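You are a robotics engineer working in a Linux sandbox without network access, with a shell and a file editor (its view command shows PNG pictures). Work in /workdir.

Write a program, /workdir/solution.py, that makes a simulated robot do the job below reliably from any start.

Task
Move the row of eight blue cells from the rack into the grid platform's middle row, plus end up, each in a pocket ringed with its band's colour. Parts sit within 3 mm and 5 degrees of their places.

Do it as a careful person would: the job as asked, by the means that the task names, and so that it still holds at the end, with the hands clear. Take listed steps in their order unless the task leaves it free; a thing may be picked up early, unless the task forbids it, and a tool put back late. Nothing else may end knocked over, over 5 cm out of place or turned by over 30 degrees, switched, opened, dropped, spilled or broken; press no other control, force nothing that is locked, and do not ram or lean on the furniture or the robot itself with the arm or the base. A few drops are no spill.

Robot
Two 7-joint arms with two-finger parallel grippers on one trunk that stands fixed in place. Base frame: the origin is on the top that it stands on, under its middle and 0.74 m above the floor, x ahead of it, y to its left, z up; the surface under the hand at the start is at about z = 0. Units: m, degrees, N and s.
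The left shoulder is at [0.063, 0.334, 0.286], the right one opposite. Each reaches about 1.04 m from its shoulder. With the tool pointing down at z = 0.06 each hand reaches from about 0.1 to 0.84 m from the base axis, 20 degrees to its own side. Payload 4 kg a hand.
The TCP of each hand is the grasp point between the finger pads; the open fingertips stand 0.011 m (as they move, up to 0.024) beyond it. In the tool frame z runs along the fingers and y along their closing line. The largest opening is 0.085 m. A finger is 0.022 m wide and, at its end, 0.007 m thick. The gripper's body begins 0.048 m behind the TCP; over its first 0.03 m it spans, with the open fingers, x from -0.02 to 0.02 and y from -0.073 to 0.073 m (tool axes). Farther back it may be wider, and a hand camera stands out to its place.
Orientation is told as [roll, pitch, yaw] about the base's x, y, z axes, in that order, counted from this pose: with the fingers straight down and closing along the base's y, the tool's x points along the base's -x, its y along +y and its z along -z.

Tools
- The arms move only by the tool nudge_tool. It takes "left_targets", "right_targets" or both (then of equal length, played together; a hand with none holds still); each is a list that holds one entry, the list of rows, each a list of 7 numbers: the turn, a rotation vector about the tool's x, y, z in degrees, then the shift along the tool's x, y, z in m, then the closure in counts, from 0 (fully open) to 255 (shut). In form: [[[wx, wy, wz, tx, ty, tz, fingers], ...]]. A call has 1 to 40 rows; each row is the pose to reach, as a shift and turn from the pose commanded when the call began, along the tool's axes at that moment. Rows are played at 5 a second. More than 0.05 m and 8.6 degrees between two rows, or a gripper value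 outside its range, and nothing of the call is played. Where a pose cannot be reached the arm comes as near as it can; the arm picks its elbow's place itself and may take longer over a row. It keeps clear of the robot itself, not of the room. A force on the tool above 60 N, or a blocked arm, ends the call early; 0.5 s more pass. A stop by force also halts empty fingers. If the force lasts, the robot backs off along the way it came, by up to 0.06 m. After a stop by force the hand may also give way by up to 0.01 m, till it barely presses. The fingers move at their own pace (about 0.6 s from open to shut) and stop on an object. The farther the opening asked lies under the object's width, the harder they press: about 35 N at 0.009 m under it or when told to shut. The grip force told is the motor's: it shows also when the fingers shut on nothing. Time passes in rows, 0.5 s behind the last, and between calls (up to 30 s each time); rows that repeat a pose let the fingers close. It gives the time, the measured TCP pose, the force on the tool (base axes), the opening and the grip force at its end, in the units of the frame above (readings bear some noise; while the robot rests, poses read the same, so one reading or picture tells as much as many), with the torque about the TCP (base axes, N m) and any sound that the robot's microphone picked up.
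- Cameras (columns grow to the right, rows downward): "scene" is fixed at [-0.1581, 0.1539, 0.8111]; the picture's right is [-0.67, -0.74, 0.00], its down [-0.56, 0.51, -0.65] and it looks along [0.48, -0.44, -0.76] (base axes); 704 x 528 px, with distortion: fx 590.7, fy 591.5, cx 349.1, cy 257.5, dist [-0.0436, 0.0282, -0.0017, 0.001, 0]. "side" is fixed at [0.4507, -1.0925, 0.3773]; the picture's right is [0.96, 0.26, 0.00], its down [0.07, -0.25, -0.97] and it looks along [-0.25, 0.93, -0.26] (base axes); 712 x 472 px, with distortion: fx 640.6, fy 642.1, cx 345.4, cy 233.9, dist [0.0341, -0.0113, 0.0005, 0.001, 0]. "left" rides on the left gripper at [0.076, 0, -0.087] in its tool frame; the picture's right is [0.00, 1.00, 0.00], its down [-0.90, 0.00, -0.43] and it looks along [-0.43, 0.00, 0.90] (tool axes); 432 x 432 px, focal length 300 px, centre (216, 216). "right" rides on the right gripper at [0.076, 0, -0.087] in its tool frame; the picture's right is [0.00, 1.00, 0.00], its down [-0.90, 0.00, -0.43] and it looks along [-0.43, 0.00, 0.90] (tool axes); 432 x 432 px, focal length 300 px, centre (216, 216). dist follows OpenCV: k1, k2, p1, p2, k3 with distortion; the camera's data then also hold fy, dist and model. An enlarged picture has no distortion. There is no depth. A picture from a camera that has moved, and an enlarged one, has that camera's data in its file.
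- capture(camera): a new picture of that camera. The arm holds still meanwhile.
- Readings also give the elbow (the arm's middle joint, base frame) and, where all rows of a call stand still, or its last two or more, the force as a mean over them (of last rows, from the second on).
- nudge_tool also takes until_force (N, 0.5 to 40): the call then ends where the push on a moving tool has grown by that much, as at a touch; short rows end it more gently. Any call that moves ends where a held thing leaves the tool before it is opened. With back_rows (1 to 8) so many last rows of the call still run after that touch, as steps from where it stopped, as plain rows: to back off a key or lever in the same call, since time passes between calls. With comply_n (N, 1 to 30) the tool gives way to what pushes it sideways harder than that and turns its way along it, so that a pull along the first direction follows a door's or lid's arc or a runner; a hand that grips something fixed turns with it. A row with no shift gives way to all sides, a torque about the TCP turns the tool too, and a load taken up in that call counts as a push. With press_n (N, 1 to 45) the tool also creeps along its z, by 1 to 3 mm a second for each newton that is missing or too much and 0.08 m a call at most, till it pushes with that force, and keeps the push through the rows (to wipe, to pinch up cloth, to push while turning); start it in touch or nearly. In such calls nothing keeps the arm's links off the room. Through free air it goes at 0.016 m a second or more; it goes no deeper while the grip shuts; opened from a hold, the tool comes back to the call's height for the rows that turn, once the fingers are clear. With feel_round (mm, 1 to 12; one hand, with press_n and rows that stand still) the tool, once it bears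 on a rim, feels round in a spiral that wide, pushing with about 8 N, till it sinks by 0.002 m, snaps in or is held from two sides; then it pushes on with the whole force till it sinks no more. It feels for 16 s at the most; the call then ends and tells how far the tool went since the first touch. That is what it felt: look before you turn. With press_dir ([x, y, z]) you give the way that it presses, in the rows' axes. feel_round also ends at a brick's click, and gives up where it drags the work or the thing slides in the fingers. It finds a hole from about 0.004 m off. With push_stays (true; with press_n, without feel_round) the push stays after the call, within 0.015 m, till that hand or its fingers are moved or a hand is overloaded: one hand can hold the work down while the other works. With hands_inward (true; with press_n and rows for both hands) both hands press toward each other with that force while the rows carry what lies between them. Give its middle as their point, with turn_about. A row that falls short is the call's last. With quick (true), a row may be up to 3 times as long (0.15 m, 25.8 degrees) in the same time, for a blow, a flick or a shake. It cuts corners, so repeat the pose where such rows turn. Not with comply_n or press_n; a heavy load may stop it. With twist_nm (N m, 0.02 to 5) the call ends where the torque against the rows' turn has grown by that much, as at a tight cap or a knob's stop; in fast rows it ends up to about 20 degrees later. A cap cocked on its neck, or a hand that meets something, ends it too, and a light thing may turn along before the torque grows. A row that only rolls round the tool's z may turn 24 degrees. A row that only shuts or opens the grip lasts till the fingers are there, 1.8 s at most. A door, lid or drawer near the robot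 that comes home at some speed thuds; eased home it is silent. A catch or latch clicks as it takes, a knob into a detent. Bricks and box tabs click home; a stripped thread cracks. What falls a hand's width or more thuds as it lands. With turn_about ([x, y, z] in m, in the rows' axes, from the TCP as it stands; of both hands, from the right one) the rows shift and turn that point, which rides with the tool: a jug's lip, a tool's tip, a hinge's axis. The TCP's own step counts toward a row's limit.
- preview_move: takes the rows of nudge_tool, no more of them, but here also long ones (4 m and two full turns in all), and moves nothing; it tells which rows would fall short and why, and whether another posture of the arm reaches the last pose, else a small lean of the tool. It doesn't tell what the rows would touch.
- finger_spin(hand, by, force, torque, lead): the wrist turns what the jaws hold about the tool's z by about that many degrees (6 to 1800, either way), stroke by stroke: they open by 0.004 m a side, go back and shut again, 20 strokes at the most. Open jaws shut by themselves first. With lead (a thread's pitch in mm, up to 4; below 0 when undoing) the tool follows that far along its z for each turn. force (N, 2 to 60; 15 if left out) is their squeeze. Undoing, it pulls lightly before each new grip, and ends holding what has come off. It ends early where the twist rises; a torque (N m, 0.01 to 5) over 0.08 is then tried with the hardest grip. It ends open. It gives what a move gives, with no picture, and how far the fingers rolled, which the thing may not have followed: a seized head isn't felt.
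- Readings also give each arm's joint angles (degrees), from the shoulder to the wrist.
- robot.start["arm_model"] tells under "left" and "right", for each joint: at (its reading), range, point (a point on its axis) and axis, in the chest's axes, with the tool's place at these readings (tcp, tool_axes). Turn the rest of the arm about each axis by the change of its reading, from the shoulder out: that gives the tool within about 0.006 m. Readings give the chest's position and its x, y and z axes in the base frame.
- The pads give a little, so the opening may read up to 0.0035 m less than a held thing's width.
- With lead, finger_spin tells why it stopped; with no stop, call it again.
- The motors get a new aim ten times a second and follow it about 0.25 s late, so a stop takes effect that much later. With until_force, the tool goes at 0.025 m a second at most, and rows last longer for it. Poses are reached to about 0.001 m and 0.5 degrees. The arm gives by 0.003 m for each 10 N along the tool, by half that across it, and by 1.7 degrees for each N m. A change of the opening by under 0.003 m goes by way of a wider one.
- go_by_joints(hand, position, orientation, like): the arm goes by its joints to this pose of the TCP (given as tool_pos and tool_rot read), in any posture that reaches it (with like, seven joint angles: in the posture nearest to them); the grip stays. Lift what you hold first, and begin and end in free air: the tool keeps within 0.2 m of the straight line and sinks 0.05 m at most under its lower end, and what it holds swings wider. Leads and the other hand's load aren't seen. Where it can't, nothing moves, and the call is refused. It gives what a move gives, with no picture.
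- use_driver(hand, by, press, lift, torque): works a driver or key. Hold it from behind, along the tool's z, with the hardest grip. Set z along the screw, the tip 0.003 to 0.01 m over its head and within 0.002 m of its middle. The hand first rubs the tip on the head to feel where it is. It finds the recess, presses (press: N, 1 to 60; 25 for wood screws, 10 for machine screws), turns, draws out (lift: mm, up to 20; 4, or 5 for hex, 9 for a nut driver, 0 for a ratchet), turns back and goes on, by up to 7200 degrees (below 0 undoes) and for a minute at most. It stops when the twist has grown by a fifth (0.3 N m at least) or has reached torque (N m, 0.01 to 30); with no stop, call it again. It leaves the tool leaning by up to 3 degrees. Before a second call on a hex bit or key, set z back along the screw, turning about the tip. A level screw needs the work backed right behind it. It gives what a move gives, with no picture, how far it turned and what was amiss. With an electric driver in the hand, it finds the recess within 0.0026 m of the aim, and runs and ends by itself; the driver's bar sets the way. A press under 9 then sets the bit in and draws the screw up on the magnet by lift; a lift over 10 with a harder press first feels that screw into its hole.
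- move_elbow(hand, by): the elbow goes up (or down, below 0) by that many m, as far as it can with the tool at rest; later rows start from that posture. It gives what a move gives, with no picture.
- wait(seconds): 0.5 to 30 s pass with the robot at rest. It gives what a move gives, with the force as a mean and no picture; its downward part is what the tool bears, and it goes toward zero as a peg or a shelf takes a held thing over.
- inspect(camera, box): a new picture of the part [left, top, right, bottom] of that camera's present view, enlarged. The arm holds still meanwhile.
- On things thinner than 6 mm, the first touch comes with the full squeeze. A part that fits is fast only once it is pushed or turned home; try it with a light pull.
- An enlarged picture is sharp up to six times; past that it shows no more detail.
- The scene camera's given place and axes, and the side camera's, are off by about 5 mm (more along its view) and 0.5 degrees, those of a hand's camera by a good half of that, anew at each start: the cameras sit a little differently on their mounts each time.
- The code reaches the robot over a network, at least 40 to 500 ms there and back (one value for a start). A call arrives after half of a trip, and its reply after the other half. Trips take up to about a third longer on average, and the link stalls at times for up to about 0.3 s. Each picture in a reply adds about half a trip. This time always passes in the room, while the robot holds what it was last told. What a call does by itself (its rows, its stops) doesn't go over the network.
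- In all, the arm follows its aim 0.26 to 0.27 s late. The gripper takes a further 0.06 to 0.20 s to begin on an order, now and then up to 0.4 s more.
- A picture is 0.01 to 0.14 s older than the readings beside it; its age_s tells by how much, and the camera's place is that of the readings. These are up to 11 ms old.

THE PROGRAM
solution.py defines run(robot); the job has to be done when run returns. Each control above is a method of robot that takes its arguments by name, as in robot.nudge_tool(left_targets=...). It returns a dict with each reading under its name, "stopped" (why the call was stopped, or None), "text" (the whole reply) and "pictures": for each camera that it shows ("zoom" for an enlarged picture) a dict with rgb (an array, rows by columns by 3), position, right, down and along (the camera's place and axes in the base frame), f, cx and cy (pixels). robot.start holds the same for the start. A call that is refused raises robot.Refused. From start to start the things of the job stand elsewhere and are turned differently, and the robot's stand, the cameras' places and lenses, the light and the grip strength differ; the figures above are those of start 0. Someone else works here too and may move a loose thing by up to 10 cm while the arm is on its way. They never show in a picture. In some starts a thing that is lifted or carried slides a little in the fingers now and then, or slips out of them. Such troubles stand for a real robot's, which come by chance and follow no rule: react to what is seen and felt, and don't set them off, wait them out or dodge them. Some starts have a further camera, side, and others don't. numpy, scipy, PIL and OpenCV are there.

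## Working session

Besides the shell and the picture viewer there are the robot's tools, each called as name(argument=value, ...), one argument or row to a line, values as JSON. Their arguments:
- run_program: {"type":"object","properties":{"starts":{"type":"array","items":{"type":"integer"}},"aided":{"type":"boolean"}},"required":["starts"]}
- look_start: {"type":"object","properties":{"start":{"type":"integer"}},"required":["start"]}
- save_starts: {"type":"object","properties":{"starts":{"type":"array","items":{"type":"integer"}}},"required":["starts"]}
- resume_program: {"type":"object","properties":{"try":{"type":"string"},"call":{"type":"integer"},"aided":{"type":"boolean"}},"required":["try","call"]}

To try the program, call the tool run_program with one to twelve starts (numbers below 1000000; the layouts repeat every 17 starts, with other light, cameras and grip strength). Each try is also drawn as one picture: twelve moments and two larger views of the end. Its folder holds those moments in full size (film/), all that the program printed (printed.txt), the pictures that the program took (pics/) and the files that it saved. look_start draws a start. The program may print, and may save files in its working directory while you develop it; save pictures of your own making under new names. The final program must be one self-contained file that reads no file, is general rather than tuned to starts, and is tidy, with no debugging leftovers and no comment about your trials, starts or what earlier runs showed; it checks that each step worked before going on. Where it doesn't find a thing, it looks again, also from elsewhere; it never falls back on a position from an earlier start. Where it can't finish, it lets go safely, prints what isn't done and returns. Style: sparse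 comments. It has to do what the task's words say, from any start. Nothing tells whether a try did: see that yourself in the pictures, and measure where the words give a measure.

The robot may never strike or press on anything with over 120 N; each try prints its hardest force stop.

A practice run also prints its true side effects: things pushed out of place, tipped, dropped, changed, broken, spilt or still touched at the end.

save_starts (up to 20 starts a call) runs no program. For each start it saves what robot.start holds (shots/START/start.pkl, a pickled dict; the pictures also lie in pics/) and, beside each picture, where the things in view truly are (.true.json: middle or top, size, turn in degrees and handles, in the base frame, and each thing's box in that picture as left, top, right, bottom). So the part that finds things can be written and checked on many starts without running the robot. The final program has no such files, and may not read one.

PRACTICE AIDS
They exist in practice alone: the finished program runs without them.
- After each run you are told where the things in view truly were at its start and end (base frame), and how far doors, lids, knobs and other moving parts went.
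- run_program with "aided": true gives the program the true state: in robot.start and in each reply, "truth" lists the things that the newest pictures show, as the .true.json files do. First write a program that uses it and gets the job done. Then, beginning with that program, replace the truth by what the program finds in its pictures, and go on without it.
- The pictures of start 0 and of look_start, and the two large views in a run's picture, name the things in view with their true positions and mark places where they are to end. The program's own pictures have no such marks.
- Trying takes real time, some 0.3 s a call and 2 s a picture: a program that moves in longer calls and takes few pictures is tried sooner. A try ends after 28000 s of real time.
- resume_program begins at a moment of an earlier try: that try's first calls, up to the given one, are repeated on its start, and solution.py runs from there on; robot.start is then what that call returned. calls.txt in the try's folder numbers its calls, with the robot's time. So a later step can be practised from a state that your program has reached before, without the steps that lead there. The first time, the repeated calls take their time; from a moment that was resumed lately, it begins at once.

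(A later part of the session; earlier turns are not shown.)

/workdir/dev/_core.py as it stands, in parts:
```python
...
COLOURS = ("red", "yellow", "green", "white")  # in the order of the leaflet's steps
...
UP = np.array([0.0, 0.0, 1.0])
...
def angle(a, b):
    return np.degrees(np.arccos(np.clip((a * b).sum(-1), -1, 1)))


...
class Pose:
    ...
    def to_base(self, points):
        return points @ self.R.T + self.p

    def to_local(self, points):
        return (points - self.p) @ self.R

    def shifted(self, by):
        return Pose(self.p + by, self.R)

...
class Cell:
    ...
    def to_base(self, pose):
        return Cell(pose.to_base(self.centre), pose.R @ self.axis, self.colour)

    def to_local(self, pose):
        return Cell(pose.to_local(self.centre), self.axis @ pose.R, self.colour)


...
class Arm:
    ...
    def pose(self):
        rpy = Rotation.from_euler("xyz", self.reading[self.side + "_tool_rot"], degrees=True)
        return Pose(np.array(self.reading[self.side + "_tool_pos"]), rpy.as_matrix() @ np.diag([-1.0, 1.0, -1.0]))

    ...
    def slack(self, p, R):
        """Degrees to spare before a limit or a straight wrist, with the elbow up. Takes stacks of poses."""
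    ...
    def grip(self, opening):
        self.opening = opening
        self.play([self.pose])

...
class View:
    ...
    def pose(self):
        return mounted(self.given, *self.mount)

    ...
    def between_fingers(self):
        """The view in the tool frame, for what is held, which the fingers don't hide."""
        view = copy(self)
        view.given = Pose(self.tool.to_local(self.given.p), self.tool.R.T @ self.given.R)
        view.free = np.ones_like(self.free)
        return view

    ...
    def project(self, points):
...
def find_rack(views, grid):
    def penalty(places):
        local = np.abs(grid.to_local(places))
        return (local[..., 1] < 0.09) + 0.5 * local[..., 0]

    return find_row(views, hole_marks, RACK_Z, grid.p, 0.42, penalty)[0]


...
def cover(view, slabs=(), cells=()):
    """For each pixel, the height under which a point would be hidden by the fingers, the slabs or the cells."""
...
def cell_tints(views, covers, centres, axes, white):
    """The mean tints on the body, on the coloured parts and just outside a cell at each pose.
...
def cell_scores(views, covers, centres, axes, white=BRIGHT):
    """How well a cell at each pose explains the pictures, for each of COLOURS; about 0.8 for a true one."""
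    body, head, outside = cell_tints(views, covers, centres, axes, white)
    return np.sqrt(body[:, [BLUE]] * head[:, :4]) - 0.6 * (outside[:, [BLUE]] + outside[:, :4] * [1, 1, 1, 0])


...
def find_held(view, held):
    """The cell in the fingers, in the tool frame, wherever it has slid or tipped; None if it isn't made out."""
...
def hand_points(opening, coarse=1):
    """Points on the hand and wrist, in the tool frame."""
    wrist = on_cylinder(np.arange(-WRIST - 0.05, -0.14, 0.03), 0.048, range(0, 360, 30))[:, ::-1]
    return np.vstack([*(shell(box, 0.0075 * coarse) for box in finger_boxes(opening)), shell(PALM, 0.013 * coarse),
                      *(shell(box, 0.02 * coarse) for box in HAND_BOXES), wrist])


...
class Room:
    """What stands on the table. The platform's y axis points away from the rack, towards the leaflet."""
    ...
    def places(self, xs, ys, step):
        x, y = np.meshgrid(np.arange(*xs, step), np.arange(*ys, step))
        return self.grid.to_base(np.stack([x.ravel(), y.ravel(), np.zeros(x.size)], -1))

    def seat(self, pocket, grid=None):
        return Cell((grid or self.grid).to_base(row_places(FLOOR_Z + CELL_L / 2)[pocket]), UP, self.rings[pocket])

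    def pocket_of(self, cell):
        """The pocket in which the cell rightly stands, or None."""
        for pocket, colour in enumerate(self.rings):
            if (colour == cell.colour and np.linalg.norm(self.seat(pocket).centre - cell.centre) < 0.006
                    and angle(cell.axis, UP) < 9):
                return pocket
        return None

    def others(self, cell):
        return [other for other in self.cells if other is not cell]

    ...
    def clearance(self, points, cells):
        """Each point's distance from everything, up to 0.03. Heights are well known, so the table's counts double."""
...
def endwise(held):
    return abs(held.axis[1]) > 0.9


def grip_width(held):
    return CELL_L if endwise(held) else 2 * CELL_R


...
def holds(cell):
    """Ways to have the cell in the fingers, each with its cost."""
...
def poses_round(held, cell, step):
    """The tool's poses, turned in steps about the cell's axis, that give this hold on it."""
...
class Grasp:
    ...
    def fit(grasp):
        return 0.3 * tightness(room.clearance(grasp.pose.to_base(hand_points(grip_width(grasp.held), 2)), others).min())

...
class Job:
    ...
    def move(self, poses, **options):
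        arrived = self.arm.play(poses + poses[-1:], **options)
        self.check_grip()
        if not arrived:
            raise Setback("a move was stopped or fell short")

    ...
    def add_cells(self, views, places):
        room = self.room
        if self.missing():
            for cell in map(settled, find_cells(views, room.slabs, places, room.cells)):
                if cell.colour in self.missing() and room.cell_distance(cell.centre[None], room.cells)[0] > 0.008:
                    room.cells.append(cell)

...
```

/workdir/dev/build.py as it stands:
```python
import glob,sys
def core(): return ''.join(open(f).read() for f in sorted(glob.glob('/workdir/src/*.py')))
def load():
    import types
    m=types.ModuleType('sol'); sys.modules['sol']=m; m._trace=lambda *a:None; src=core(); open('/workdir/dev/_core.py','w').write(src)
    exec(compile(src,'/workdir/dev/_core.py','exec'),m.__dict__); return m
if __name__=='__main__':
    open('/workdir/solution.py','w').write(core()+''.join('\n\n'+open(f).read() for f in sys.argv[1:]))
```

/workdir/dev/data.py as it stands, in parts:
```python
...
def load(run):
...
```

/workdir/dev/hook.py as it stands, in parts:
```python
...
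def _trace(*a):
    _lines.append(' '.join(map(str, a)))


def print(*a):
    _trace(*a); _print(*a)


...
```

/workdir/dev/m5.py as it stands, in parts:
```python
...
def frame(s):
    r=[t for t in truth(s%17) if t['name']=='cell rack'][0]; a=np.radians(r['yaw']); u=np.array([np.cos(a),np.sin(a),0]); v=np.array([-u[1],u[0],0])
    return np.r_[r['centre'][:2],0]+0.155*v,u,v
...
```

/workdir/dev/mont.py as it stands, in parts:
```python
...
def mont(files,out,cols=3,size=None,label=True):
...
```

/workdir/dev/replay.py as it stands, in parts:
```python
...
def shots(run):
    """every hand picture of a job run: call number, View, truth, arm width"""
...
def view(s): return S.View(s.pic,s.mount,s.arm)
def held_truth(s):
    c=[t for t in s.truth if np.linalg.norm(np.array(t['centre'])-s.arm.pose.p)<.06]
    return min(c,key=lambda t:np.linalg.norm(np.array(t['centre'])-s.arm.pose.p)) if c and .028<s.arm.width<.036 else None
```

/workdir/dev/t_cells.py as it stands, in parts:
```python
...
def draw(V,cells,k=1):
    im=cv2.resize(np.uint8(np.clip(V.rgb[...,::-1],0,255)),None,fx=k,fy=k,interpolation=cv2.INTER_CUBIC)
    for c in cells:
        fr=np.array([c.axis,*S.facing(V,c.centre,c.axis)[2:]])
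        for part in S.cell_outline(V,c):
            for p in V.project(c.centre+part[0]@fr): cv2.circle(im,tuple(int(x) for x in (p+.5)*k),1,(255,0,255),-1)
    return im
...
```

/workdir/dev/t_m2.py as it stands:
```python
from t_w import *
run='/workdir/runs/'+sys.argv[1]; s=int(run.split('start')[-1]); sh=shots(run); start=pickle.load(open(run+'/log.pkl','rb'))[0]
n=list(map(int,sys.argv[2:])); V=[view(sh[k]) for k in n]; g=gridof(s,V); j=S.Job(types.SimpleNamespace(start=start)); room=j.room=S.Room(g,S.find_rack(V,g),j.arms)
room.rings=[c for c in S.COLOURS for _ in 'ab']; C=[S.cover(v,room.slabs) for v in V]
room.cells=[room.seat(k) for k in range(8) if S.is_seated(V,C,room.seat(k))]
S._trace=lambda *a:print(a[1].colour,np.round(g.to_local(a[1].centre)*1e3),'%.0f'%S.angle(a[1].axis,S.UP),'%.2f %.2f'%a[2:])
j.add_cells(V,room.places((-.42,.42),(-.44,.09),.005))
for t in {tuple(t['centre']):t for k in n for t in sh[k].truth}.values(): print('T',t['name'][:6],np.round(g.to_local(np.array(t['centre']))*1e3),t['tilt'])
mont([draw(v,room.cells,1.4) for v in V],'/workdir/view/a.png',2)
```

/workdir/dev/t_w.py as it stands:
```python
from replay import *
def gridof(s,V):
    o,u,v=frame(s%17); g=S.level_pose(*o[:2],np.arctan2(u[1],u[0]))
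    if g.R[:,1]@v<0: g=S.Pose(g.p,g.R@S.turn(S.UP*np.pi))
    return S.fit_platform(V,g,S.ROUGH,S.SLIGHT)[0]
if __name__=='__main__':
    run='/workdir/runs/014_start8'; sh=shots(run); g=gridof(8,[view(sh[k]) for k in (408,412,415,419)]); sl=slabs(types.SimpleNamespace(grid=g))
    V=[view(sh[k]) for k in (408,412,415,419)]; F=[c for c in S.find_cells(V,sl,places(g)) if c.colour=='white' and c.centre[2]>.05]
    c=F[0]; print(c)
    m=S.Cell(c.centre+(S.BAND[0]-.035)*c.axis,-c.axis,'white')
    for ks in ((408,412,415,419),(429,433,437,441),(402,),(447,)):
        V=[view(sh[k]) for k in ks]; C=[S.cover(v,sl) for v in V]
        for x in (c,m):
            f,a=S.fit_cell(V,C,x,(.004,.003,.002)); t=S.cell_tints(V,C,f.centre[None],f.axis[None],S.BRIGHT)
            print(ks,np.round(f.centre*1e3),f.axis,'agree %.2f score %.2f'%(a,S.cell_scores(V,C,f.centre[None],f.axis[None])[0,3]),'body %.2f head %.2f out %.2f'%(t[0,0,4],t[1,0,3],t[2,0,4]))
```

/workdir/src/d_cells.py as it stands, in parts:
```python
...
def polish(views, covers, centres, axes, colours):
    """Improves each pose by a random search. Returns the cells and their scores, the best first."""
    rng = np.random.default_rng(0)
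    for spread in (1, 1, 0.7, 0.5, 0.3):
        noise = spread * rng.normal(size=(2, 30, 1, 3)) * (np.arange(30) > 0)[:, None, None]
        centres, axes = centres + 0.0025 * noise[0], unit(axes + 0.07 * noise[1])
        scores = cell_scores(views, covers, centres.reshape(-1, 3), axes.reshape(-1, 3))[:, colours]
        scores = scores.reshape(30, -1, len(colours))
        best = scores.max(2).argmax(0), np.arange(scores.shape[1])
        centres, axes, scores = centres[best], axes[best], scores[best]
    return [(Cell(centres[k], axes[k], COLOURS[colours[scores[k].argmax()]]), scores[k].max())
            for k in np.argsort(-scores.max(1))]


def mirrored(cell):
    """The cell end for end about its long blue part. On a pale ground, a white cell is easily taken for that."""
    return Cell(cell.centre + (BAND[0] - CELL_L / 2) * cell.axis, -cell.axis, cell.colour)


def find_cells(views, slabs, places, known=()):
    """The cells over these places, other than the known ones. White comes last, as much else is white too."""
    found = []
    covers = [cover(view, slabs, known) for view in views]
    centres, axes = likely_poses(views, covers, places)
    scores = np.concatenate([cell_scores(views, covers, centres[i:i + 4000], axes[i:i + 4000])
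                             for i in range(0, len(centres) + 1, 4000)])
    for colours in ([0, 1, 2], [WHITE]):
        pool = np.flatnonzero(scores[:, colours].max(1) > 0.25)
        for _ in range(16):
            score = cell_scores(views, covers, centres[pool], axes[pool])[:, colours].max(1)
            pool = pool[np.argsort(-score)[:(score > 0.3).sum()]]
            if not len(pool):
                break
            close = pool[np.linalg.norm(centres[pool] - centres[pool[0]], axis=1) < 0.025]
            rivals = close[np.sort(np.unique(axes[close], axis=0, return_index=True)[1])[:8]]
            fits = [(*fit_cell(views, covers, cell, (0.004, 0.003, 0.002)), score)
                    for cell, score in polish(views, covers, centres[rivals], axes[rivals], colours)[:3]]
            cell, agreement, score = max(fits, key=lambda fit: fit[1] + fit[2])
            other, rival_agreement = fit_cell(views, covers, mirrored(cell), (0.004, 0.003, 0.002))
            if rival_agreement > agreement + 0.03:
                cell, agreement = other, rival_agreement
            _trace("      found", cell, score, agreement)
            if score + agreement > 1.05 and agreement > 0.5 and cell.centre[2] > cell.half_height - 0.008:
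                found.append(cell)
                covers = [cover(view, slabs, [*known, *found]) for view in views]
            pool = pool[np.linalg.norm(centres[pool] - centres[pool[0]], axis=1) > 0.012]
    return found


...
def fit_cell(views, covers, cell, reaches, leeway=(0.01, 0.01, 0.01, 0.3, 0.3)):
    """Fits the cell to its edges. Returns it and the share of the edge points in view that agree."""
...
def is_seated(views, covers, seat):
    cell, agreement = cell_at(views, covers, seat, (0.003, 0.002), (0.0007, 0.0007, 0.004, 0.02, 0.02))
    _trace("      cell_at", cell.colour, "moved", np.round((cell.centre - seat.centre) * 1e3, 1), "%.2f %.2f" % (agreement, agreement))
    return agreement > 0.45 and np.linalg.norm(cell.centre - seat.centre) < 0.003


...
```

View /workdir/view/a.png

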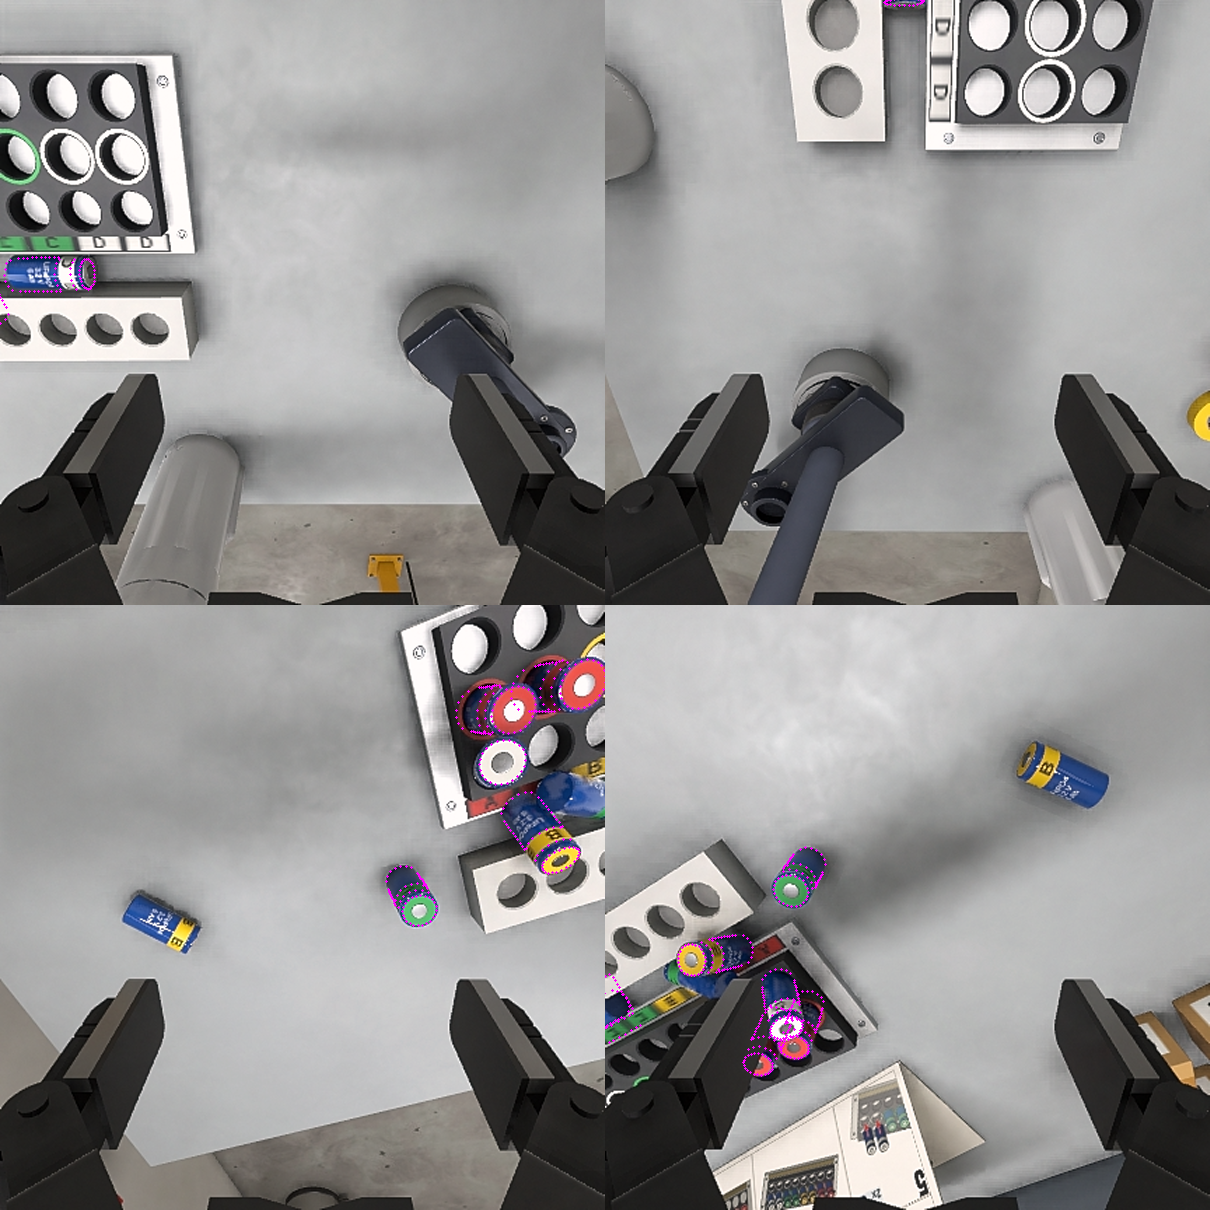

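```bash
cd /workdir/dev && cat >> t_m2.py <<'EOF'
if os.environ.get('AT'):
    c=S.Cell(g.to_base(np.array(eval(os.environ['AT']))/1e3),S.UP,'white'); C=[S.cover(v,room.slabs) for v in V]
    print(S.cell_scores(V,C,c.centre[None],c.axis[None]),S.cell_tints(V,C,c.centre[None],c.axis[None],S.BRIGHT)[:,0])
    ims=[]
    for v,cv in zip(V,C):
        print(S.cell_tints([v],[cv],c.centre[None],c.axis[None],S.BRIGHT)[1,0])
        x,y=np.int32(v.project(c.centre)); p=np.pad(np.uint8(np.clip(v.rgb[...,::-1],0,255)),((400,400),(400,400),(0,0)))[y+350:y+450,x+350:x+450]
        ims.append(cv2.resize(p,(300,300),interpolation=cv2.INTER_NEAREST))
    mont(ims,'/workdir/view/a.png',4)
EOF
AT="[1,-23,69]" python3 t_m2.py 014_start10 152 156 160 164 | tail -9
```

```text
T green- [-116. -248.   35.] 0
T yellow [-89. -45.  69.] 0
[[ 0.   -0.02  0.    0.9 ]] [[0.   0.   0.   0.04 0.88]
 [0.   0.   0.   0.92 0.  ]
 [0.   0.04 0.   0.51 0.  ]]
[0.   0.   0.   0.84 0.  ]
[0.   0.   0.   0.75 0.  ]
[0.   0.   0.   0.75 0.  ]
[0.   0.   0.   0.85 0.  ]
```

View /workdir/view/a.png

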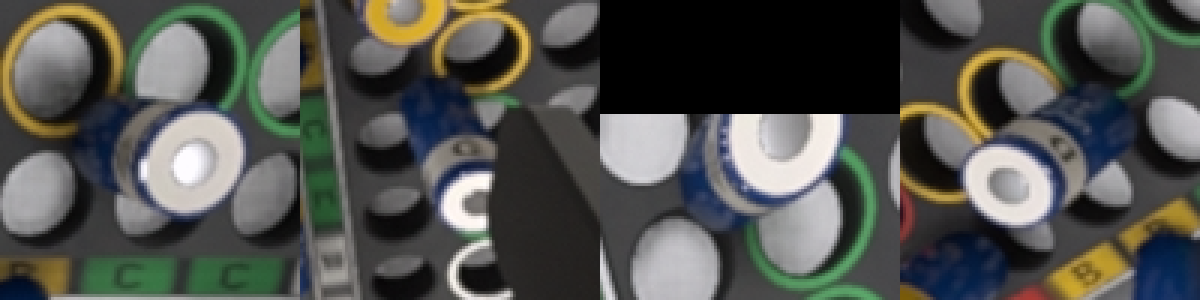

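```bash
cd /workdir && python3 - <<'EOF'
def sub(p,a,b):
    s=open(p).read(); assert s.count(a)==1,(p,a,s.count(a)); open(p,'w').write(s.replace(a,b))
s=open('src/d_cells.py').read()
old=s[s.index('            fits = [(*fit_cell(views'):s.index('            _trace("      found"')]
new='''            guesses = polish(views, covers, centres[rivals], axes[rivals], colours)[:3]
            cell = best_of(views, covers, guesses)[0]
            cell, agreement, score = best_of(views, covers, [cell, mirrored(cell)])
'''
sub('src/d_cells.py',old,new)
sub('src/d_cells.py','''def find_cells(''','''def best_of(views, covers, guesses):
    """The guess that explains the pictures best once it is fitted, with its edges' agreement and its score."""
    fits = []
    for guess in guesses:
        cell, agreement = fit_cell(views, covers, guess, (0.004, 0.003, 0.002))
        scores = cell_scores(views, covers, cell.centre[None], cell.axis[None])
        fits.append((cell, agreement, scores[0, COLOURS.index(cell.colour)]))
    return max(fits, key=lambda fit: 2 * fit[1] + fit[2])


def find_cells(''')
sub('src/d_cells.py','''    return [(Cell(centres[k], axes[k], COLOURS[colours[scores[k].argmax()]]), scores[k].max())
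            for k in np.argsort(-scores.max(1))]''','''    return [Cell(centres[k], axes[k], COLOURS[colours[scores[k].argmax()]]) for k in np.argsort(-scores.max(1))]''')
sub('src/d_cells.py','Returns the cells and their scores, the best first.','Returns the cells, the best first.')
EOF
cd dev && cat > t_all.py <<'EOF'
"""every survey of the aided runs: found against truth"""
from t_w import *
log=[]; S._trace=lambda *a:log.append(a) if 'found' in a[0] else None
for run in sorted(sum((glob.glob('/workdir/runs/'+a) for a in sys.argv[1:]),[])):
    s=int(run.split('start')[-1]); sh=shots(run); start=pickle.load(open(run+'/log.pkl','rb'))[0]; L=open(run+'/trace.txt').read().split('\n'); sets=[]; caps=[]
    for l in L:
        m=re.match(r"   #(\d+) capture \{'camera': '(?:left|right)",l)
        if m: caps.append(int(m[1]))
        if re.match(r"rings \w+ [34] ",l): sets.append(caps[-int(l.split()[2]):])
    out=[]; last=None
    for n in sets:
        tr=list({tuple(np.round(t['centre'],2)):t for k in n for t in sh[k].truth if np.linalg.norm(t['centre']-sh[k].arm.pose.p)>.06}.values())
        key=sorted(tuple(np.round(t['centre'],2)) for t in tr)
        if key==last or sh[n[0]].arm.width<.04: continue
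        last=key; V=[view(sh[k]) for k in n]; g=gridof(s,V); off=g.p-frame(s%17)[0]; j=S.Job(types.SimpleNamespace(start=start)); room=j.room=S.Room(g,S.find_rack(V,g),j.arms)
        room.rings=[c for c in S.COLOURS for _ in 'ab']; C=[S.cover(v,room.slabs) for v in V]; log.clear()
        room.cells=[room.seat(k) for k in range(8) if S.is_seated(V,C,room.seat(k))]; j.add_cells(V,room.places((-.42,.42),(-.44,.09),.005))
        ok=lambda c,t:t['name'].startswith(c.colour) and np.linalg.norm(t['centre']+off-c.centre)<.007 and abs(S.angle(c.axis,S.UP)-t['tilt'])<10
        good=lambda c:any(ok(c,t) for t in tr); loc=lambda p:np.int32(np.round(g.to_local(np.array(p))*1e3))
        txt=['MISS %s%s/%d'%(t['name'][0],loc(t['centre']),t['tilt']) for t in tr if not any(ok(c,t) for c in room.cells)]+['FALSE %s%s/%d'%(c.colour[0],loc(c.centre),S.angle(c.axis,S.UP)) for c in room.cells if not good(c)]
        txt+=['%s%s%d/%d'%('t' if good(c) else 'f',c.colour[0],100*sc,100*ag) for _,c,sc,ag in log if (sc+ag<1.25 if good(c) else sc+ag>.9)]
        out.append('%d:%d'%(n[0],len(room.cells))+''.join(' '+t for t in dict.fromkeys(txt)))
    print(run[14:],' | '.join(out),flush=True)
EOF
(python3 t_all.py '014*' '013*' > /tmp/o1.txt &  python3 t_all.py '011*' '010*' '009*' > /tmp/o2.txt; wait); cat /tmp/o1.txt /tmp/o2.txt | tr -s ' '
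```

```text
013_start14 8:8 | 225:8 | 440:8
013_start8 6:8 | 220:8 | 433:8 | 477:8
014_start10 8:8 fy61/40 | 101:8 fy64/32 | 152:8 fy69/45 | 189:8 fy61/31 | 293:8
014_start12 8:8
014_start14 8:8 | 108:8 | 157:7 MISS y[-484 -88 16]/90 | 245:8 | 338:8
014_start8 6:8 | 108:8 | 158:8 | 193:8 | 251:8 | 310:8 | 408:8 | 578:8 | 613:8 | 655:8
009_start15 
009_start2 
010_start0 8:8 | 125:8 | 194:8 | 233:8 | 335:8
010_start15 6:8 | 179:8 | 285:8 | 328:8 | 377:8 | 415:8
011_start1 6:8 | 232:8
011_start13 8:8 | 184:8 | 292:8
011_start3 8:8 | 162:8 | 246:8
011_start4 8:8 | 225:8
011_start6 8:8 | 227:8
011_start7 6:8 | 241:8
```

```bash
cd /workdir && cat > dev/slip.py <<'EOF'
_rise, _take = Job.rise, Job.take
_state = {'left': 5, 'taking': False, 'rng': None}


def _take2(self, cell):
    _state['taking'] = True
    _state['rng'] = _state['rng'] or np.random.default_rng(int(abs(self.robot.start['left_tool_pos'][0]) * 1e4))
    try:
        _take(self, cell)
    finally:
        _state['taking'] = False


def _rise2(self):
    if _state['taking'] and self.held is not None and _state['left']:
        cell, rng = self.held.to_base(self.arm.pose), _state['rng']
        if rng.random() < (0.6 if self.room.grid.to_local(cell.centre)[1] > -0.13 else 0.25):
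            _state['left'] -= 1
            height = rng.uniform(0.03, 0.09)
            _trace('DROP', cell.colour, np.round(self.room.grid.to_local(cell.centre) * 1e3), round(height * 1e3))
            self.move([self.arm.pose.shifted(height * UP)])
            self.arm.grip(grip_width(self.held) + 0.012)
    _rise(self)


Job.rise, Job.take = _rise2, _take2
EOF
python3 dev/build.py dev/slip.py dev/hook.py
```

```text
(no output)
```

run_program(
  starts=[8,10,12,2,9,14],
  aided=true,
)

```text
start 8: the program ran to its end; ended at 971 s after 477 calls; force stops 0; side effects: none; picture: runs/015_start8/film.png
truly, at the start (base frame, m): green-banded cell middle [0.281, -0.131, 0.044], turned 114.0 degrees; red-banded cell middle [0.407, -0.254, 0.035], turned 99.0 degrees; white-banded cell middle [0.176, -0.246, 0.035], turned 66.0 degrees; yellow-banded cell middle [0.274, -0.266, 0.035], turned -16.0 degrees; white-banded cell middle [0.142, -0.138, 0.035], turned 62.0 degrees; red-banded cell middle [0.221, -0.131, 0.044], turned 45.0 degrees; green-banded cell middle [0.54, -0.237, 0.035], turned -123.0 degrees; yellow-banded cell middle [0.461, -0.274, 0.035], turned -75.0 degrees; cell rack middle [0.35, -0.181, 0.02], turned 0.0 degrees; leaflet middle [0.437, 0.198, 0.133], turned 6.0 degrees
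truly, at the end (base frame, m): green-banded cell middle [0.415, -0.025, 0.047], turned 28.0 degrees; red-banded cell middle [0.197, -0.025, 0.047], turned 106.0 degrees; white-banded cell middle [0.504, -0.025, 0.047], turned -22.0 degrees; yellow-banded cell middle [0.328, -0.025, 0.047], turned -21.0 degrees; white-banded cell middle [0.459, -0.025, 0.047], turned 35.0 degrees; red-banded cell middle [0.24, -0.024, 0.047], turned -103.0 degrees; green-banded cell middle [0.371, -0.025, 0.047], turned -12.0 degrees; yellow-banded cell middle [0.284, -0.024, 0.047], turned -75.0 degrees; cell rack middle [0.35, -0.183, 0.02], turned 1.0 degrees; leaflet middle [0.437, 0.198, 0.133], turned 6.0 degrees
Looking again: the cell has slipped out of the fingers
Looking again: the cell has slipped out of the fingers
Looking again: the cell has slipped out of the fingers
Looking again: the cell has slipped out of the fingers
Looking again: the cell has slipped out of the fingers
Looking again: the cell has slipped out of the fingers
Done: all eight cells are in place.
real 1155 cpu 190

start 10: the program ran to its end; ended at 614 s after 371 calls; force stops 0; side effects: none; picture: runs/015_start10/film.png
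truly, at the start (base frame, m): green-banded cell middle [0.643, 0.211, 0.035], turned 44.0 degrees; red-banded cell middle [0.263, 0.238, 0.035], turned 43.0 degrees; white-banded cell middle [0.574, 0.257, 0.035], turned -120.0 degrees; yellow-banded cell middle [0.401, 0.249, 0.035], turned -174.0 degrees; white-banded cell middle [0.426, 0.131, 0.044], turned 100.0 degrees; red-banded cell middle [0.28, 0.131, 0.044], turned 103.0 degrees; green-banded cell middle [0.517, 0.273, 0.035], turned 18.0 degrees; yellow-banded cell middle [0.489, 0.131, 0.044], turned -59.0 degrees; leaflet middle [0.427, -0.244, 0.133], turned 177.0 degrees; cell rack middle [0.4, 0.181, 0.02], turned 180.0 degrees
truly, at the end (base frame, m): green-banded cell middle [0.378, 0.025, 0.047], turned 45.0 degrees; red-banded cell middle [0.554, 0.026, 0.047], turned 30.0 degrees; white-banded cell middle [0.29, 0.025, 0.047], turned -160.0 degrees; yellow-banded cell middle [0.466, 0.025, 0.047], turned -106.0 degrees; white-banded cell middle [0.247, 0.025, 0.047], turned 28.0 degrees; red-banded cell middle [0.511, 0.025, 0.047], turned 32.0 degrees; green-banded cell middle [0.333, 0.025, 0.047], turned -47.0 degrees; yellow-banded cell middle [0.421, 0.025, 0.047], turned -131.0 degrees; cell rack middle [0.4, 0.182, 0.02], turned 180.0 degrees; leaflet middle [0.427, -0.244, 0.133], turned 177.0 degrees
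Looking again: the cell has slipped out of the fingers
Looking again: the cell has slipped out of the fingers
Looking again: a move was stopped or fell short
Done: all eight cells are in place.
real 815 cpu 142

start 12: the program ran to its end; ended at 1112 s after 612 calls; force stops 0; side effects: none; picture: runs/015_start12/film.png
truly, at the start (base frame, m): green-banded cell middle [0.37, 0.277, 0.035], turned -71.0 degrees; red-banded cell middle [0.564, 0.139, 0.035], turned 61.0 degrees; white-banded cell middle [0.161, 0.131, 0.043], turned -30.0 degrees; yellow-banded cell middle [0.275, 0.247, 0.035], turned -128.0 degrees; white-banded cell middle [0.136, 0.245, 0.035], turned 7.0 degrees; red-banded cell middle [0.515, 0.265, 0.035], turned 86.0 degrees; green-banded cell middle [0.426, 0.239, 0.035], turned -40.0 degrees; yellow-banded cell middle [0.27, 0.131, 0.044], turned -24.0 degrees; cell rack middle [0.35, 0.181, 0.02], turned 180.0 degrees; leaflet middle [0.418, -0.239, 0.133], turned 169.0 degrees
truly, at the end (base frame, m): green-banded cell middle [0.284, 0.024, 0.047], turned -74.0 degrees; red-banded cell middle [0.503, 0.025, 0.047], turned 61.0 degrees; white-banded cell middle [0.24, 0.025, 0.047], turned -115.0 degrees; yellow-banded cell middle [0.373, 0.025, 0.047], turned 155.0 degrees; white-banded cell middle [0.197, 0.025, 0.047], turned -166.0 degrees; red-banded cell middle [0.46, 0.026, 0.047], turned 64.0 degrees; green-banded cell middle [0.328, 0.024, 0.047], turned -65.0 degrees; yellow-banded cell middle [0.416, 0.025, 0.047], turned -100.0 degrees; cell rack middle [0.35, 0.18, 0.02], turned 180.0 degrees; leaflet middle [0.418, -0.239, 0.133], turned 169.0 degrees
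Looking again: the cell has slipped out of the fingers
Looking again: the cell has slipped out of the fingers
Looking again: the cell has slipped out of the fingers
Looking again: the cell has slipped out of the fingers
Looking again: the cell has slipped out of the fingers
Looking again: the cell has slipped out of the fingers
Looking again: the cell has slipped out of the fingers
Looking again: the cell has slipped out of the fingers
Done: all eight cells are in place.
real 1348 cpu 204

start 2: the program ran to its end; ended at 690 s after 362 calls; force stops 0; side effects: none; picture: runs/015_start2/film.png
truly, at the start (base frame, m): green-banded cell middle [0.189, -0.229, 0.035], turned -125.0 degrees; red-banded cell middle [0.328, -0.226, 0.035], turned -14.0 degrees; white-banded cell middle [0.391, -0.081, 0.044], turned 80.0 degrees; yellow-banded cell middle [0.308, -0.08, 0.044], turned -95.0 degrees; white-banded cell middle [0.218, -0.06, 0.047], turned 73.0 degrees; red-banded cell middle [0.39, -0.194, 0.035], turned 104.0 degrees; green-banded cell middle [0.259, -0.229, 0.035], turned 123.0 degrees; yellow-banded cell middle [0.503, -0.191, 0.035], turned 13.0 degrees; leaflet middle [0.426, 0.23, 0.133], turned -2.0 degrees; cell rack middle [0.3, -0.131, 0.02], turned 0.0 degrees
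truly, at the end (base frame, m): green-banded cell middle [0.366, 0.025, 0.047], turned -138.0 degrees; red-banded cell middle [0.19, 0.025, 0.047], turned -11.0 degrees; white-banded cell middle [0.41, 0.025, 0.047], turned 12.0 degrees; yellow-banded cell middle [0.268, -0.082, 0.016], turned -90.0 degrees; white-banded cell middle [0.454, 0.024, 0.047], turned -119.0 degrees; red-banded cell middle [0.146, 0.025, 0.047], turned 83.0 degrees; green-banded cell middle [0.322, 0.025, 0.047], turned 123.0 degrees; yellow-banded cell middle [0.234, 0.024, 0.047], turned -49.0 degrees; cell rack middle [0.3, -0.132, 0.02], turned 0.0 degrees; leaflet middle [0.426, 0.23, 0.133], turned -2.0 degrees
Looking again: the cell has slipped out of the fingers
Looking again: the cell has slipped out of the fingers
Looking again: the cell has slipped out of the fingers
Not done: no cell in these pockets: yellow.
real 836 cpu 153

start 9: the program ran to its end; ended at 623 s after 371 calls; force stops 0; side effects: none; picture: runs/015_start9/film.png
truly, at the start (base frame, m): green-banded cell middle [0.075, -0.099, 0.035], turned 116.0 degrees; red-banded cell middle [0.286, -0.211, 0.035], turned 36.0 degrees; white-banded cell middle [0.091, -0.203, 0.035], turned 48.0 degrees; yellow-banded cell middle [0.37, -0.202, 0.035], turned 155.0 degrees; white-banded cell middle [0.339, -0.063, 0.047], turned -96.0 degrees; red-banded cell middle [0.51, -0.157, 0.035], turned 30.0 degrees; green-banded cell middle [0.236, -0.08, 0.044], turned -58.0 degrees; yellow-banded cell middle [0.454, -0.13, 0.053], turned 14.0 degrees; cell rack middle [0.3, -0.13, 0.02], turned 0.0 degrees; leaflet middle [0.418, 0.347, 0.133], turned -5.0 degrees; red tape roll middle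 [0.7, 0.28, 0.007], turned 0.0 degrees
truly, at the end (base frame, m): green-banded cell middle [0.322, 0.026, 0.047], turned 180.0 degrees; red-banded cell middle [0.19, 0.025, 0.047], turned 18.0 degrees; white-banded cell middle [0.454, 0.025, 0.047], turned -171.0 degrees; yellow-banded cell middle [0.278, 0.025, 0.047], turned 84.0 degrees; white-banded cell middle [0.411, 0.025, 0.047], turned -93.0 degrees; red-banded cell middle [0.146, 0.026, 0.047], turned 28.0 degrees; green-banded cell middle [0.196, -0.082, 0.016], turned -90.0 degrees; yellow-banded cell middle [0.234, 0.025, 0.047], turned 32.0 degrees; cell rack middle [0.3, -0.131, 0.02], turned 0.0 degrees; leaflet middle [0.418, 0.347, 0.133], turned -5.0 degrees
Looking again: the cell has slipped out of the fingers
Looking again: the cell has slipped out of the fingers
Looking again: the cell has slipped out of the fingers
Looking again: the cell has slipped out of the fingers
Not done: no cell in these pockets: green.
real 790 cpu 152

start 14: the program ran to its end; ended at 442 s after 271 calls; force stops 0; side effects: none; picture: runs/015_start14/film.png
truly, at the start (base frame, m): green-banded cell middle [0.523, 0.46, 0.035], turned -75.0 degrees; red-banded cell middle [0.328, 0.393, 0.035], turned 111.0 degrees; white-banded cell middle [0.275, 0.327, 0.035], turned -64.0 degrees; yellow-banded cell middle [0.459, 0.36, 0.044], turned 82.0 degrees; white-banded cell middle [0.207, 0.308, 0.035], turned 58.0 degrees; red-banded cell middle [0.395, 0.21, 0.047], turned -175.0 degrees; green-banded cell middle [0.156, 0.262, 0.035], turned 51.0 degrees; yellow-banded cell middle [0.143, 0.195, 0.035], turned -55.0 degrees; leaflet middle [0.621, 0.01, 0.133], turned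 -127.0 degrees; cell rack middle [0.332, 0.304, 0.02], turned -135.0 degrees
truly, at the end (base frame, m): green-banded cell middle [0.426, 0.179, 0.047], turned -73.0 degrees; red-banded cell middle [0.52, 0.273, 0.047], turned -179.0 degrees; white-banded cell middle [0.364, 0.117, 0.047], turned -139.0 degrees; yellow-banded cell middle [0.458, 0.21, 0.047], turned 12.0 degrees; white-banded cell middle [0.126, 0.292, 0.016], turned -21.0 degrees; red-banded cell middle [0.551, 0.303, 0.047], turned -169.0 degrees; green-banded cell middle [0.396, 0.148, 0.047], turned -7.0 degrees; yellow-banded cell middle [0.488, 0.242, 0.047], turned -130.0 degrees; cell rack middle [0.332, 0.304, 0.02], turned -135.0 degrees; leaflet middle [0.621, 0.01, 0.133], turned -127.0 degrees; red tape roll middle [0.339, -0.269, 0.007], turned -135.0 degrees; green tape roll middle [0.371, -0.357, 0.007], turned -135.0 degrees
Looking again: the cell has slipped out of the fingers
Looking again: the cell has slipped out of the fingers
Not done: no cell in these pockets: white.
real 577 cpu 73
```

```bash
cd /workdir && for s in 2 9 14 10; do echo == $s; grep -E "^(take|rack|Look|aside|DROP)|stray [1-9]" runs/015_start$s/trace.txt | grep -v slipped | tr -s ' ' | sed 's/\[ /[/g; s/^rack \[[^]]*\]/S/' | cut -c1-130 | awk '/^S/{last=$0; next} /^take/ && $0 !~ /False/ {next} {print} END{print last}'; done; grep -B5 "was stopped" runs/015_start10/trace.txt | cut -c1-330
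```

```text
== 2
DROP yellow [7. -106. 43.] 51
DROP white [-87. -82. 47.] 45
DROP white [91. -107. 43.] 35
take left white [155. -81. 16.] cost 10.7 False [0. 1. 0.] 0.085
aside [580. -76. 16.] [0.5 -0.87 0. ]
S r0 r1 y2 g4 g5 w6 w7 y[265 -84 16 90]
== 9
DROP green [-63. -106. 43.] 68
DROP green [-64. -106. 43.] 51
DROP green [-63. -107. 43.] 52
DROP white [-209. -228. 35.] 64
take right white [175. -351. 16.] cost 6.8 False [0.71 -0. -0.71] 0.056
aside [561. -156. 35.] [0. 0. 1.]
S r0 r1 y2 y3 g4 w6 w7 g[193 -84 16 90]
== 14
DROP red [21. -44. 48.] 77
DROP white [86. -247. 35.] 62
S r0 r1 y2 y3 g4 g5 w6 w[124 290 16 90]
== 10
DROP red [119. -107. 43.] 50
DROP green [-117. -248. 35.] 31
Looking again: a move was stopped or fell short
aside [500. 345. 35.] [-0. -0. 1.]
S r0 r1 y2 y3 g4 g5 w6 w7
      held [-0.  -0.3 21. ] tip -0.3 moved [ 0.  -0.1 -0.1] 0.64 | [25.6  0.  39.4] tip -35.1 moved [25.7  0.2 18.3] 0.83 |
      platform 38 [-0.21  0.18  0.  ]
   aim 5 [-44.57   0.11 -27.63] 34.83
   #217 nudge l 6  t 349.9 [0.2911, 0.0242, 0.1669] [130.2, 33.8, 71.4, 129.1, -0.4, 23.5, -66.3] 0.032 [0.7, 0.3, -1.0] 
   #218 nudge l 3 {'until_force': 7} t 353.9 [0.289, 0.0243, 0.0896] [119.6, 42.9, 56.8, 133.2, -7.3, 9.5, -67.6] 0.032 [0.0, -0.8, -0.5] {'stopped': "stopped in row 3 (left hand): the force on the tool changed by as much as was asked; the commanded pose now lies on the row's line, as far along as the tool got", 'stopped in row 
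Looking again: a move was stopped or fell short
```

```bash
cd /workdir/dev && cat > t_why.py <<'EOF'
from t_w import *
from itertools import islice
def final(run):
    run='/workdir/runs/'+run; s=int(run.split('start')[-1]); sh=shots(run); start=pickle.load(open(run+'/log.pkl','rb'))[0]
    n=list(sh)[-4:]; V=[view(sh[k]) for k in n]; g=gridof(s,V); j=S.Job(types.SimpleNamespace(start=start)); room=j.room=S.Room(g,S.find_rack(V,g),j.arms)
    room.rings=[c for c in S.COLOURS for _ in 'ab']; C=[S.cover(v,room.slabs) for v in V]
    room.cells=[room.seat(k) for k in range(8) if S.is_seated(V,C,room.seat(k))]; j.add_cells(V,room.places((-.42,.42),(-.44,.09),.005)); return j,V
if __name__=='__main__':
  ims=[]
  for run in sys.argv[1:]:
    j,V=final(run); room=j.room; ims+=[draw(v,room.cells,.75) for v in V]
    for c in room.cells:
        if room.pocket_of(c) is not None: continue
        print(run,c.colour,np.round(room.grid.to_local(c.centre)*1e3),c.axis@room.grid.R,'rack',np.round(room.grid.to_local(room.rack.p)*1e3))
        for arm in (room.near_arm,room.far_arm):
            R_=[]
            for held,cost in S.holds(c):
                p,R=S.poses_round(held,c,7.5); lean=S.angle(R[...,2],-S.UP); sl=arm.slack(p,R)
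                for k in np.flatnonzero(lean<66):
                    cl=room.clearance(S.Pose(p[k],R[k]).to_base(S.hand_points(0.085 if S.endwise(held) else .041)),room.others(c)).min()
                    R_.append((round(cl*1e3,1),round(sl[k]),round(lean[k]),S.endwise(held)))
            R_=np.array(R_); print('   ',arm.side,'best clear',R_[np.argsort(-R_[:,0])[:4]].tolist(),'best reachable',(lambda r:r[np.argsort(-r[:,0])[:3]].tolist())(R_[R_[:,1]>4]))
  mont(ims,'/workdir/view/a.png',4)
EOF
python3 t_why.py 015_start2 015_start9 015_start14
```

```text
015_start2 yellow [ -35. -108.   16.] [-1.    0.02  0.  ] rack [   0. -156.    0.]
    right best clear [[3.9, -2.0, 23.0, 1.0], [3.1, 0.0, 15.0, 1.0], [2.4, 3.0, 8.0, 1.0], [1.9, 5.0, 0.0, 1.0]] best reachable [[1.9, 5.0, 0.0, 1.0], [-14.4, 27.0, 23.0, 0.0], [-14.4, 28.0, 30.0, 0.0]]
    left best clear [[3.9, 1.0, 23.0, 1.0], [3.1, 2.0, 15.0, 1.0], [2.4, 11.0, 8.0, 1.0], [1.9, 23.0, 0.0, 1.0]] best reachable [[2.4, 11.0, 8.0, 1.0], [1.9, 22.0, 0.0, 1.0], [1.9, 23.0, 0.0, 1.0]]
015_start9 green [-107. -108.   16.] [-1.    0.01  0.  ] rack [   2. -156.    0.]
    right best clear [[3.3, -4.0, 15.0, 1.0], [2.6, -2.0, 8.0, 1.0], [2.1, 0.0, 0.0, 1.0], [2.1, -2.0, 0.0, 1.0]] best reachable [[-14.4, 32.0, 23.0, 0.0], [-14.4, 30.0, 23.0, 0.0], [-14.5, 31.0, 30.0, 0.0]]
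    left best clear [[3.3, -4.0, 15.0, 1.0], [2.6, 7.0, 8.0, 1.0], [2.1, 20.0, 0.0, 1.0], [2.1, 19.0, 0.0, 1.0]] best reachable [[2.6, 7.0, 8.0, 1.0], [2.1, 20.0, 0.0, 1.0], [2.1, 19.0, 0.0, 1.0]]
015_start14 white [ 157. -292.   16.] [0.92 0.4  0.  ] rack [  -0. -156.    0.]
    left best clear [[8.3, -8.0, 30.0, 1.0], [6.5, -22.0, 23.0, 1.0], [4.2, -23.0, 23.0, 1.0], [3.1, -10.0, 30.0, 1.0]] best reachable [[-2.5, 8.0, 45.0, 0.0], [-2.7, 6.0, 45.0, 0.0], [-4.6, 5.0, 45.0, 0.0]]
    right best clear [[8.3, 36.0, 30.0, 1.0], [6.5, 36.0, 23.0, 1.0], [4.2, 36.0, 23.0, 1.0], [3.1, 36.0, 30.0, 1.0]] best reachable [[8.3, 36.0, 30.0, 1.0], [6.5, 36.0, 23.0, 1.0], [4.2, 36.0, 23.0, 1.0]]
```

View /workdir/view/a.png

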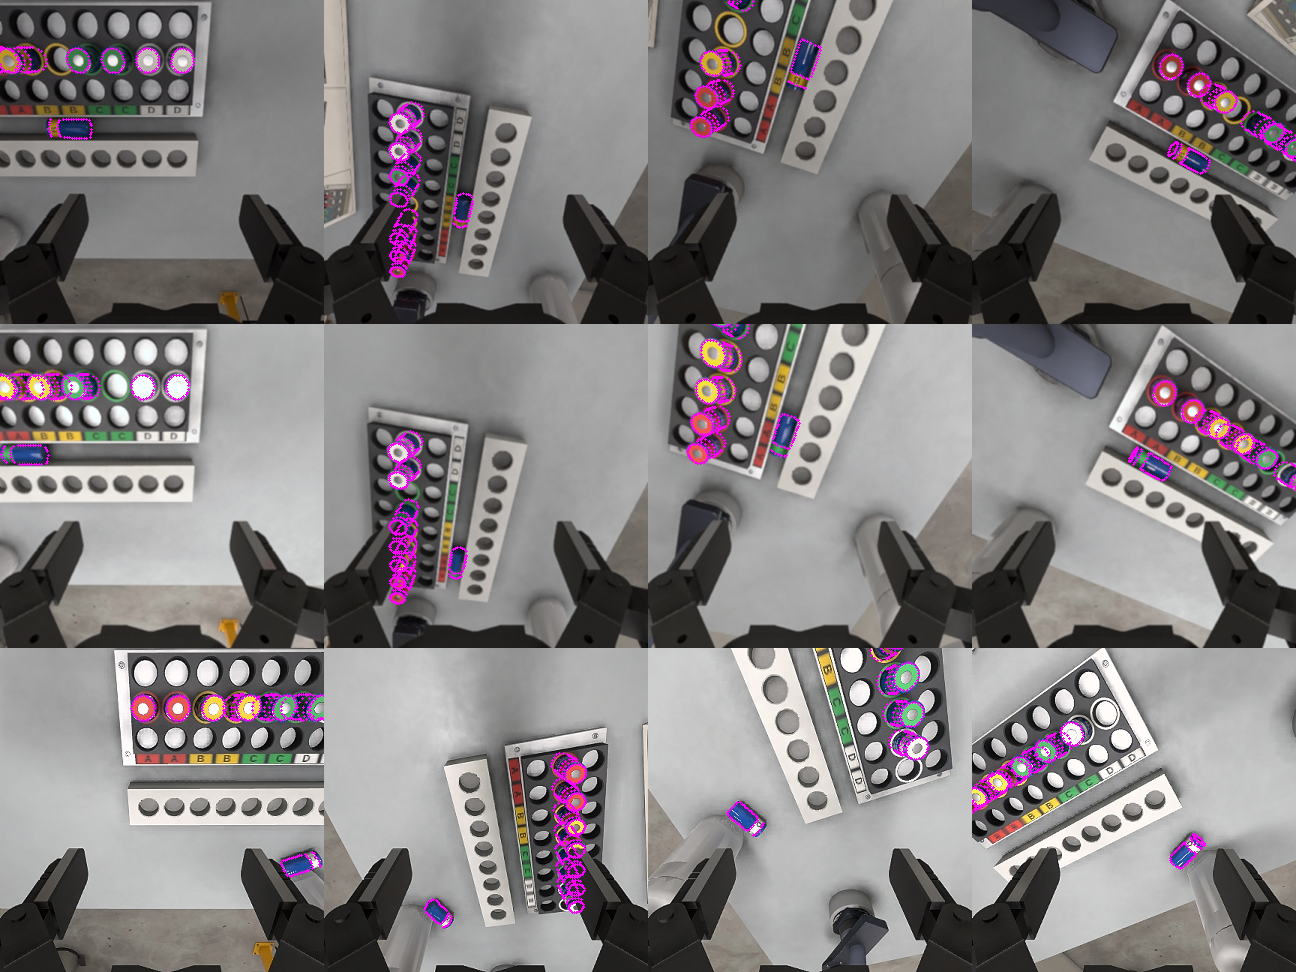

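```bash
cd /workdir/dev && grep -B22 "was stopped" ../runs/015_start10/trace.txt | grep -E "capture|held|take|aim" | cut -c1-150; grep -A40 "was stopped" ../runs/015_start10/trace.txt | grep -E "held|take|aim|aside" | cut -c1-150;  python3 - <<'EOF'
from replay import *
sh=shots('/workdir/runs/015_start10')
ks=[k for k in sh if 205<k<245 and held_truth(sh[k])]
for k in ks: t=held_truth(sh[k]); print(k,np.round(sh[k].arm.pose.to_local(np.array(t['centre']))*1e3,1),t['tilt'],'tool lean %.0f'%S.angle(sh[k].arm.pose.R[:,2],-S.UP))
ims=[]
for k in ks[:2]:
    V=view(sh[k]); W=V.between_fingers(); ims.append(draw(W,[S.find_held(V,S.Cell(np.array([0,-.0002,.0211]),-S.UP,'green'))],1.4))
mont(ims,'/workdir/view/a.png',2)
EOF
```

```text
   #212 capture {'camera': 'left'} 
      held [-0.  -0.2 21.1] tip -0.2 moved [ 0.1 -0.2 -0.5] 0.79 | [ 0.  -0.1 21.1] tip -0.2 moved [ 0.1 -0.1 -0.5] 0.79 |
   aim 5 [ -0.7   -0.27 -99.97] 0.48
   #216 capture {'camera': 'left'} 
      held [-0.  -0.3 21. ] tip -0.3 moved [ 0.  -0.1 -0.1] 0.64 | [25.6  0.  39.4] tip -35.1 moved [25.7  0.2 18.3] 0.83 |
   aim 5 [-44.57   0.11 -27.63] 34.83
212 [-1.4 -0.1 21.1] 0 tool lean 0
216 [-0.8  0.2 21.1] 1 tool lean 1
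224 [-1.5 -0.4 21.7] 0 tool lean 0
228 [-1.4 -0.6 21.7] 0 tool lean 0
231 [-1.8  0.1 21.8] 0 tool lean 0
235 [-2.2 -0.2 21.8] 0 tool lean 0
239 [-1.2  0.5 21.4] 0 tool lean 0
243 [-1.3 -0.1 21.2] 0 tool lean 0
```

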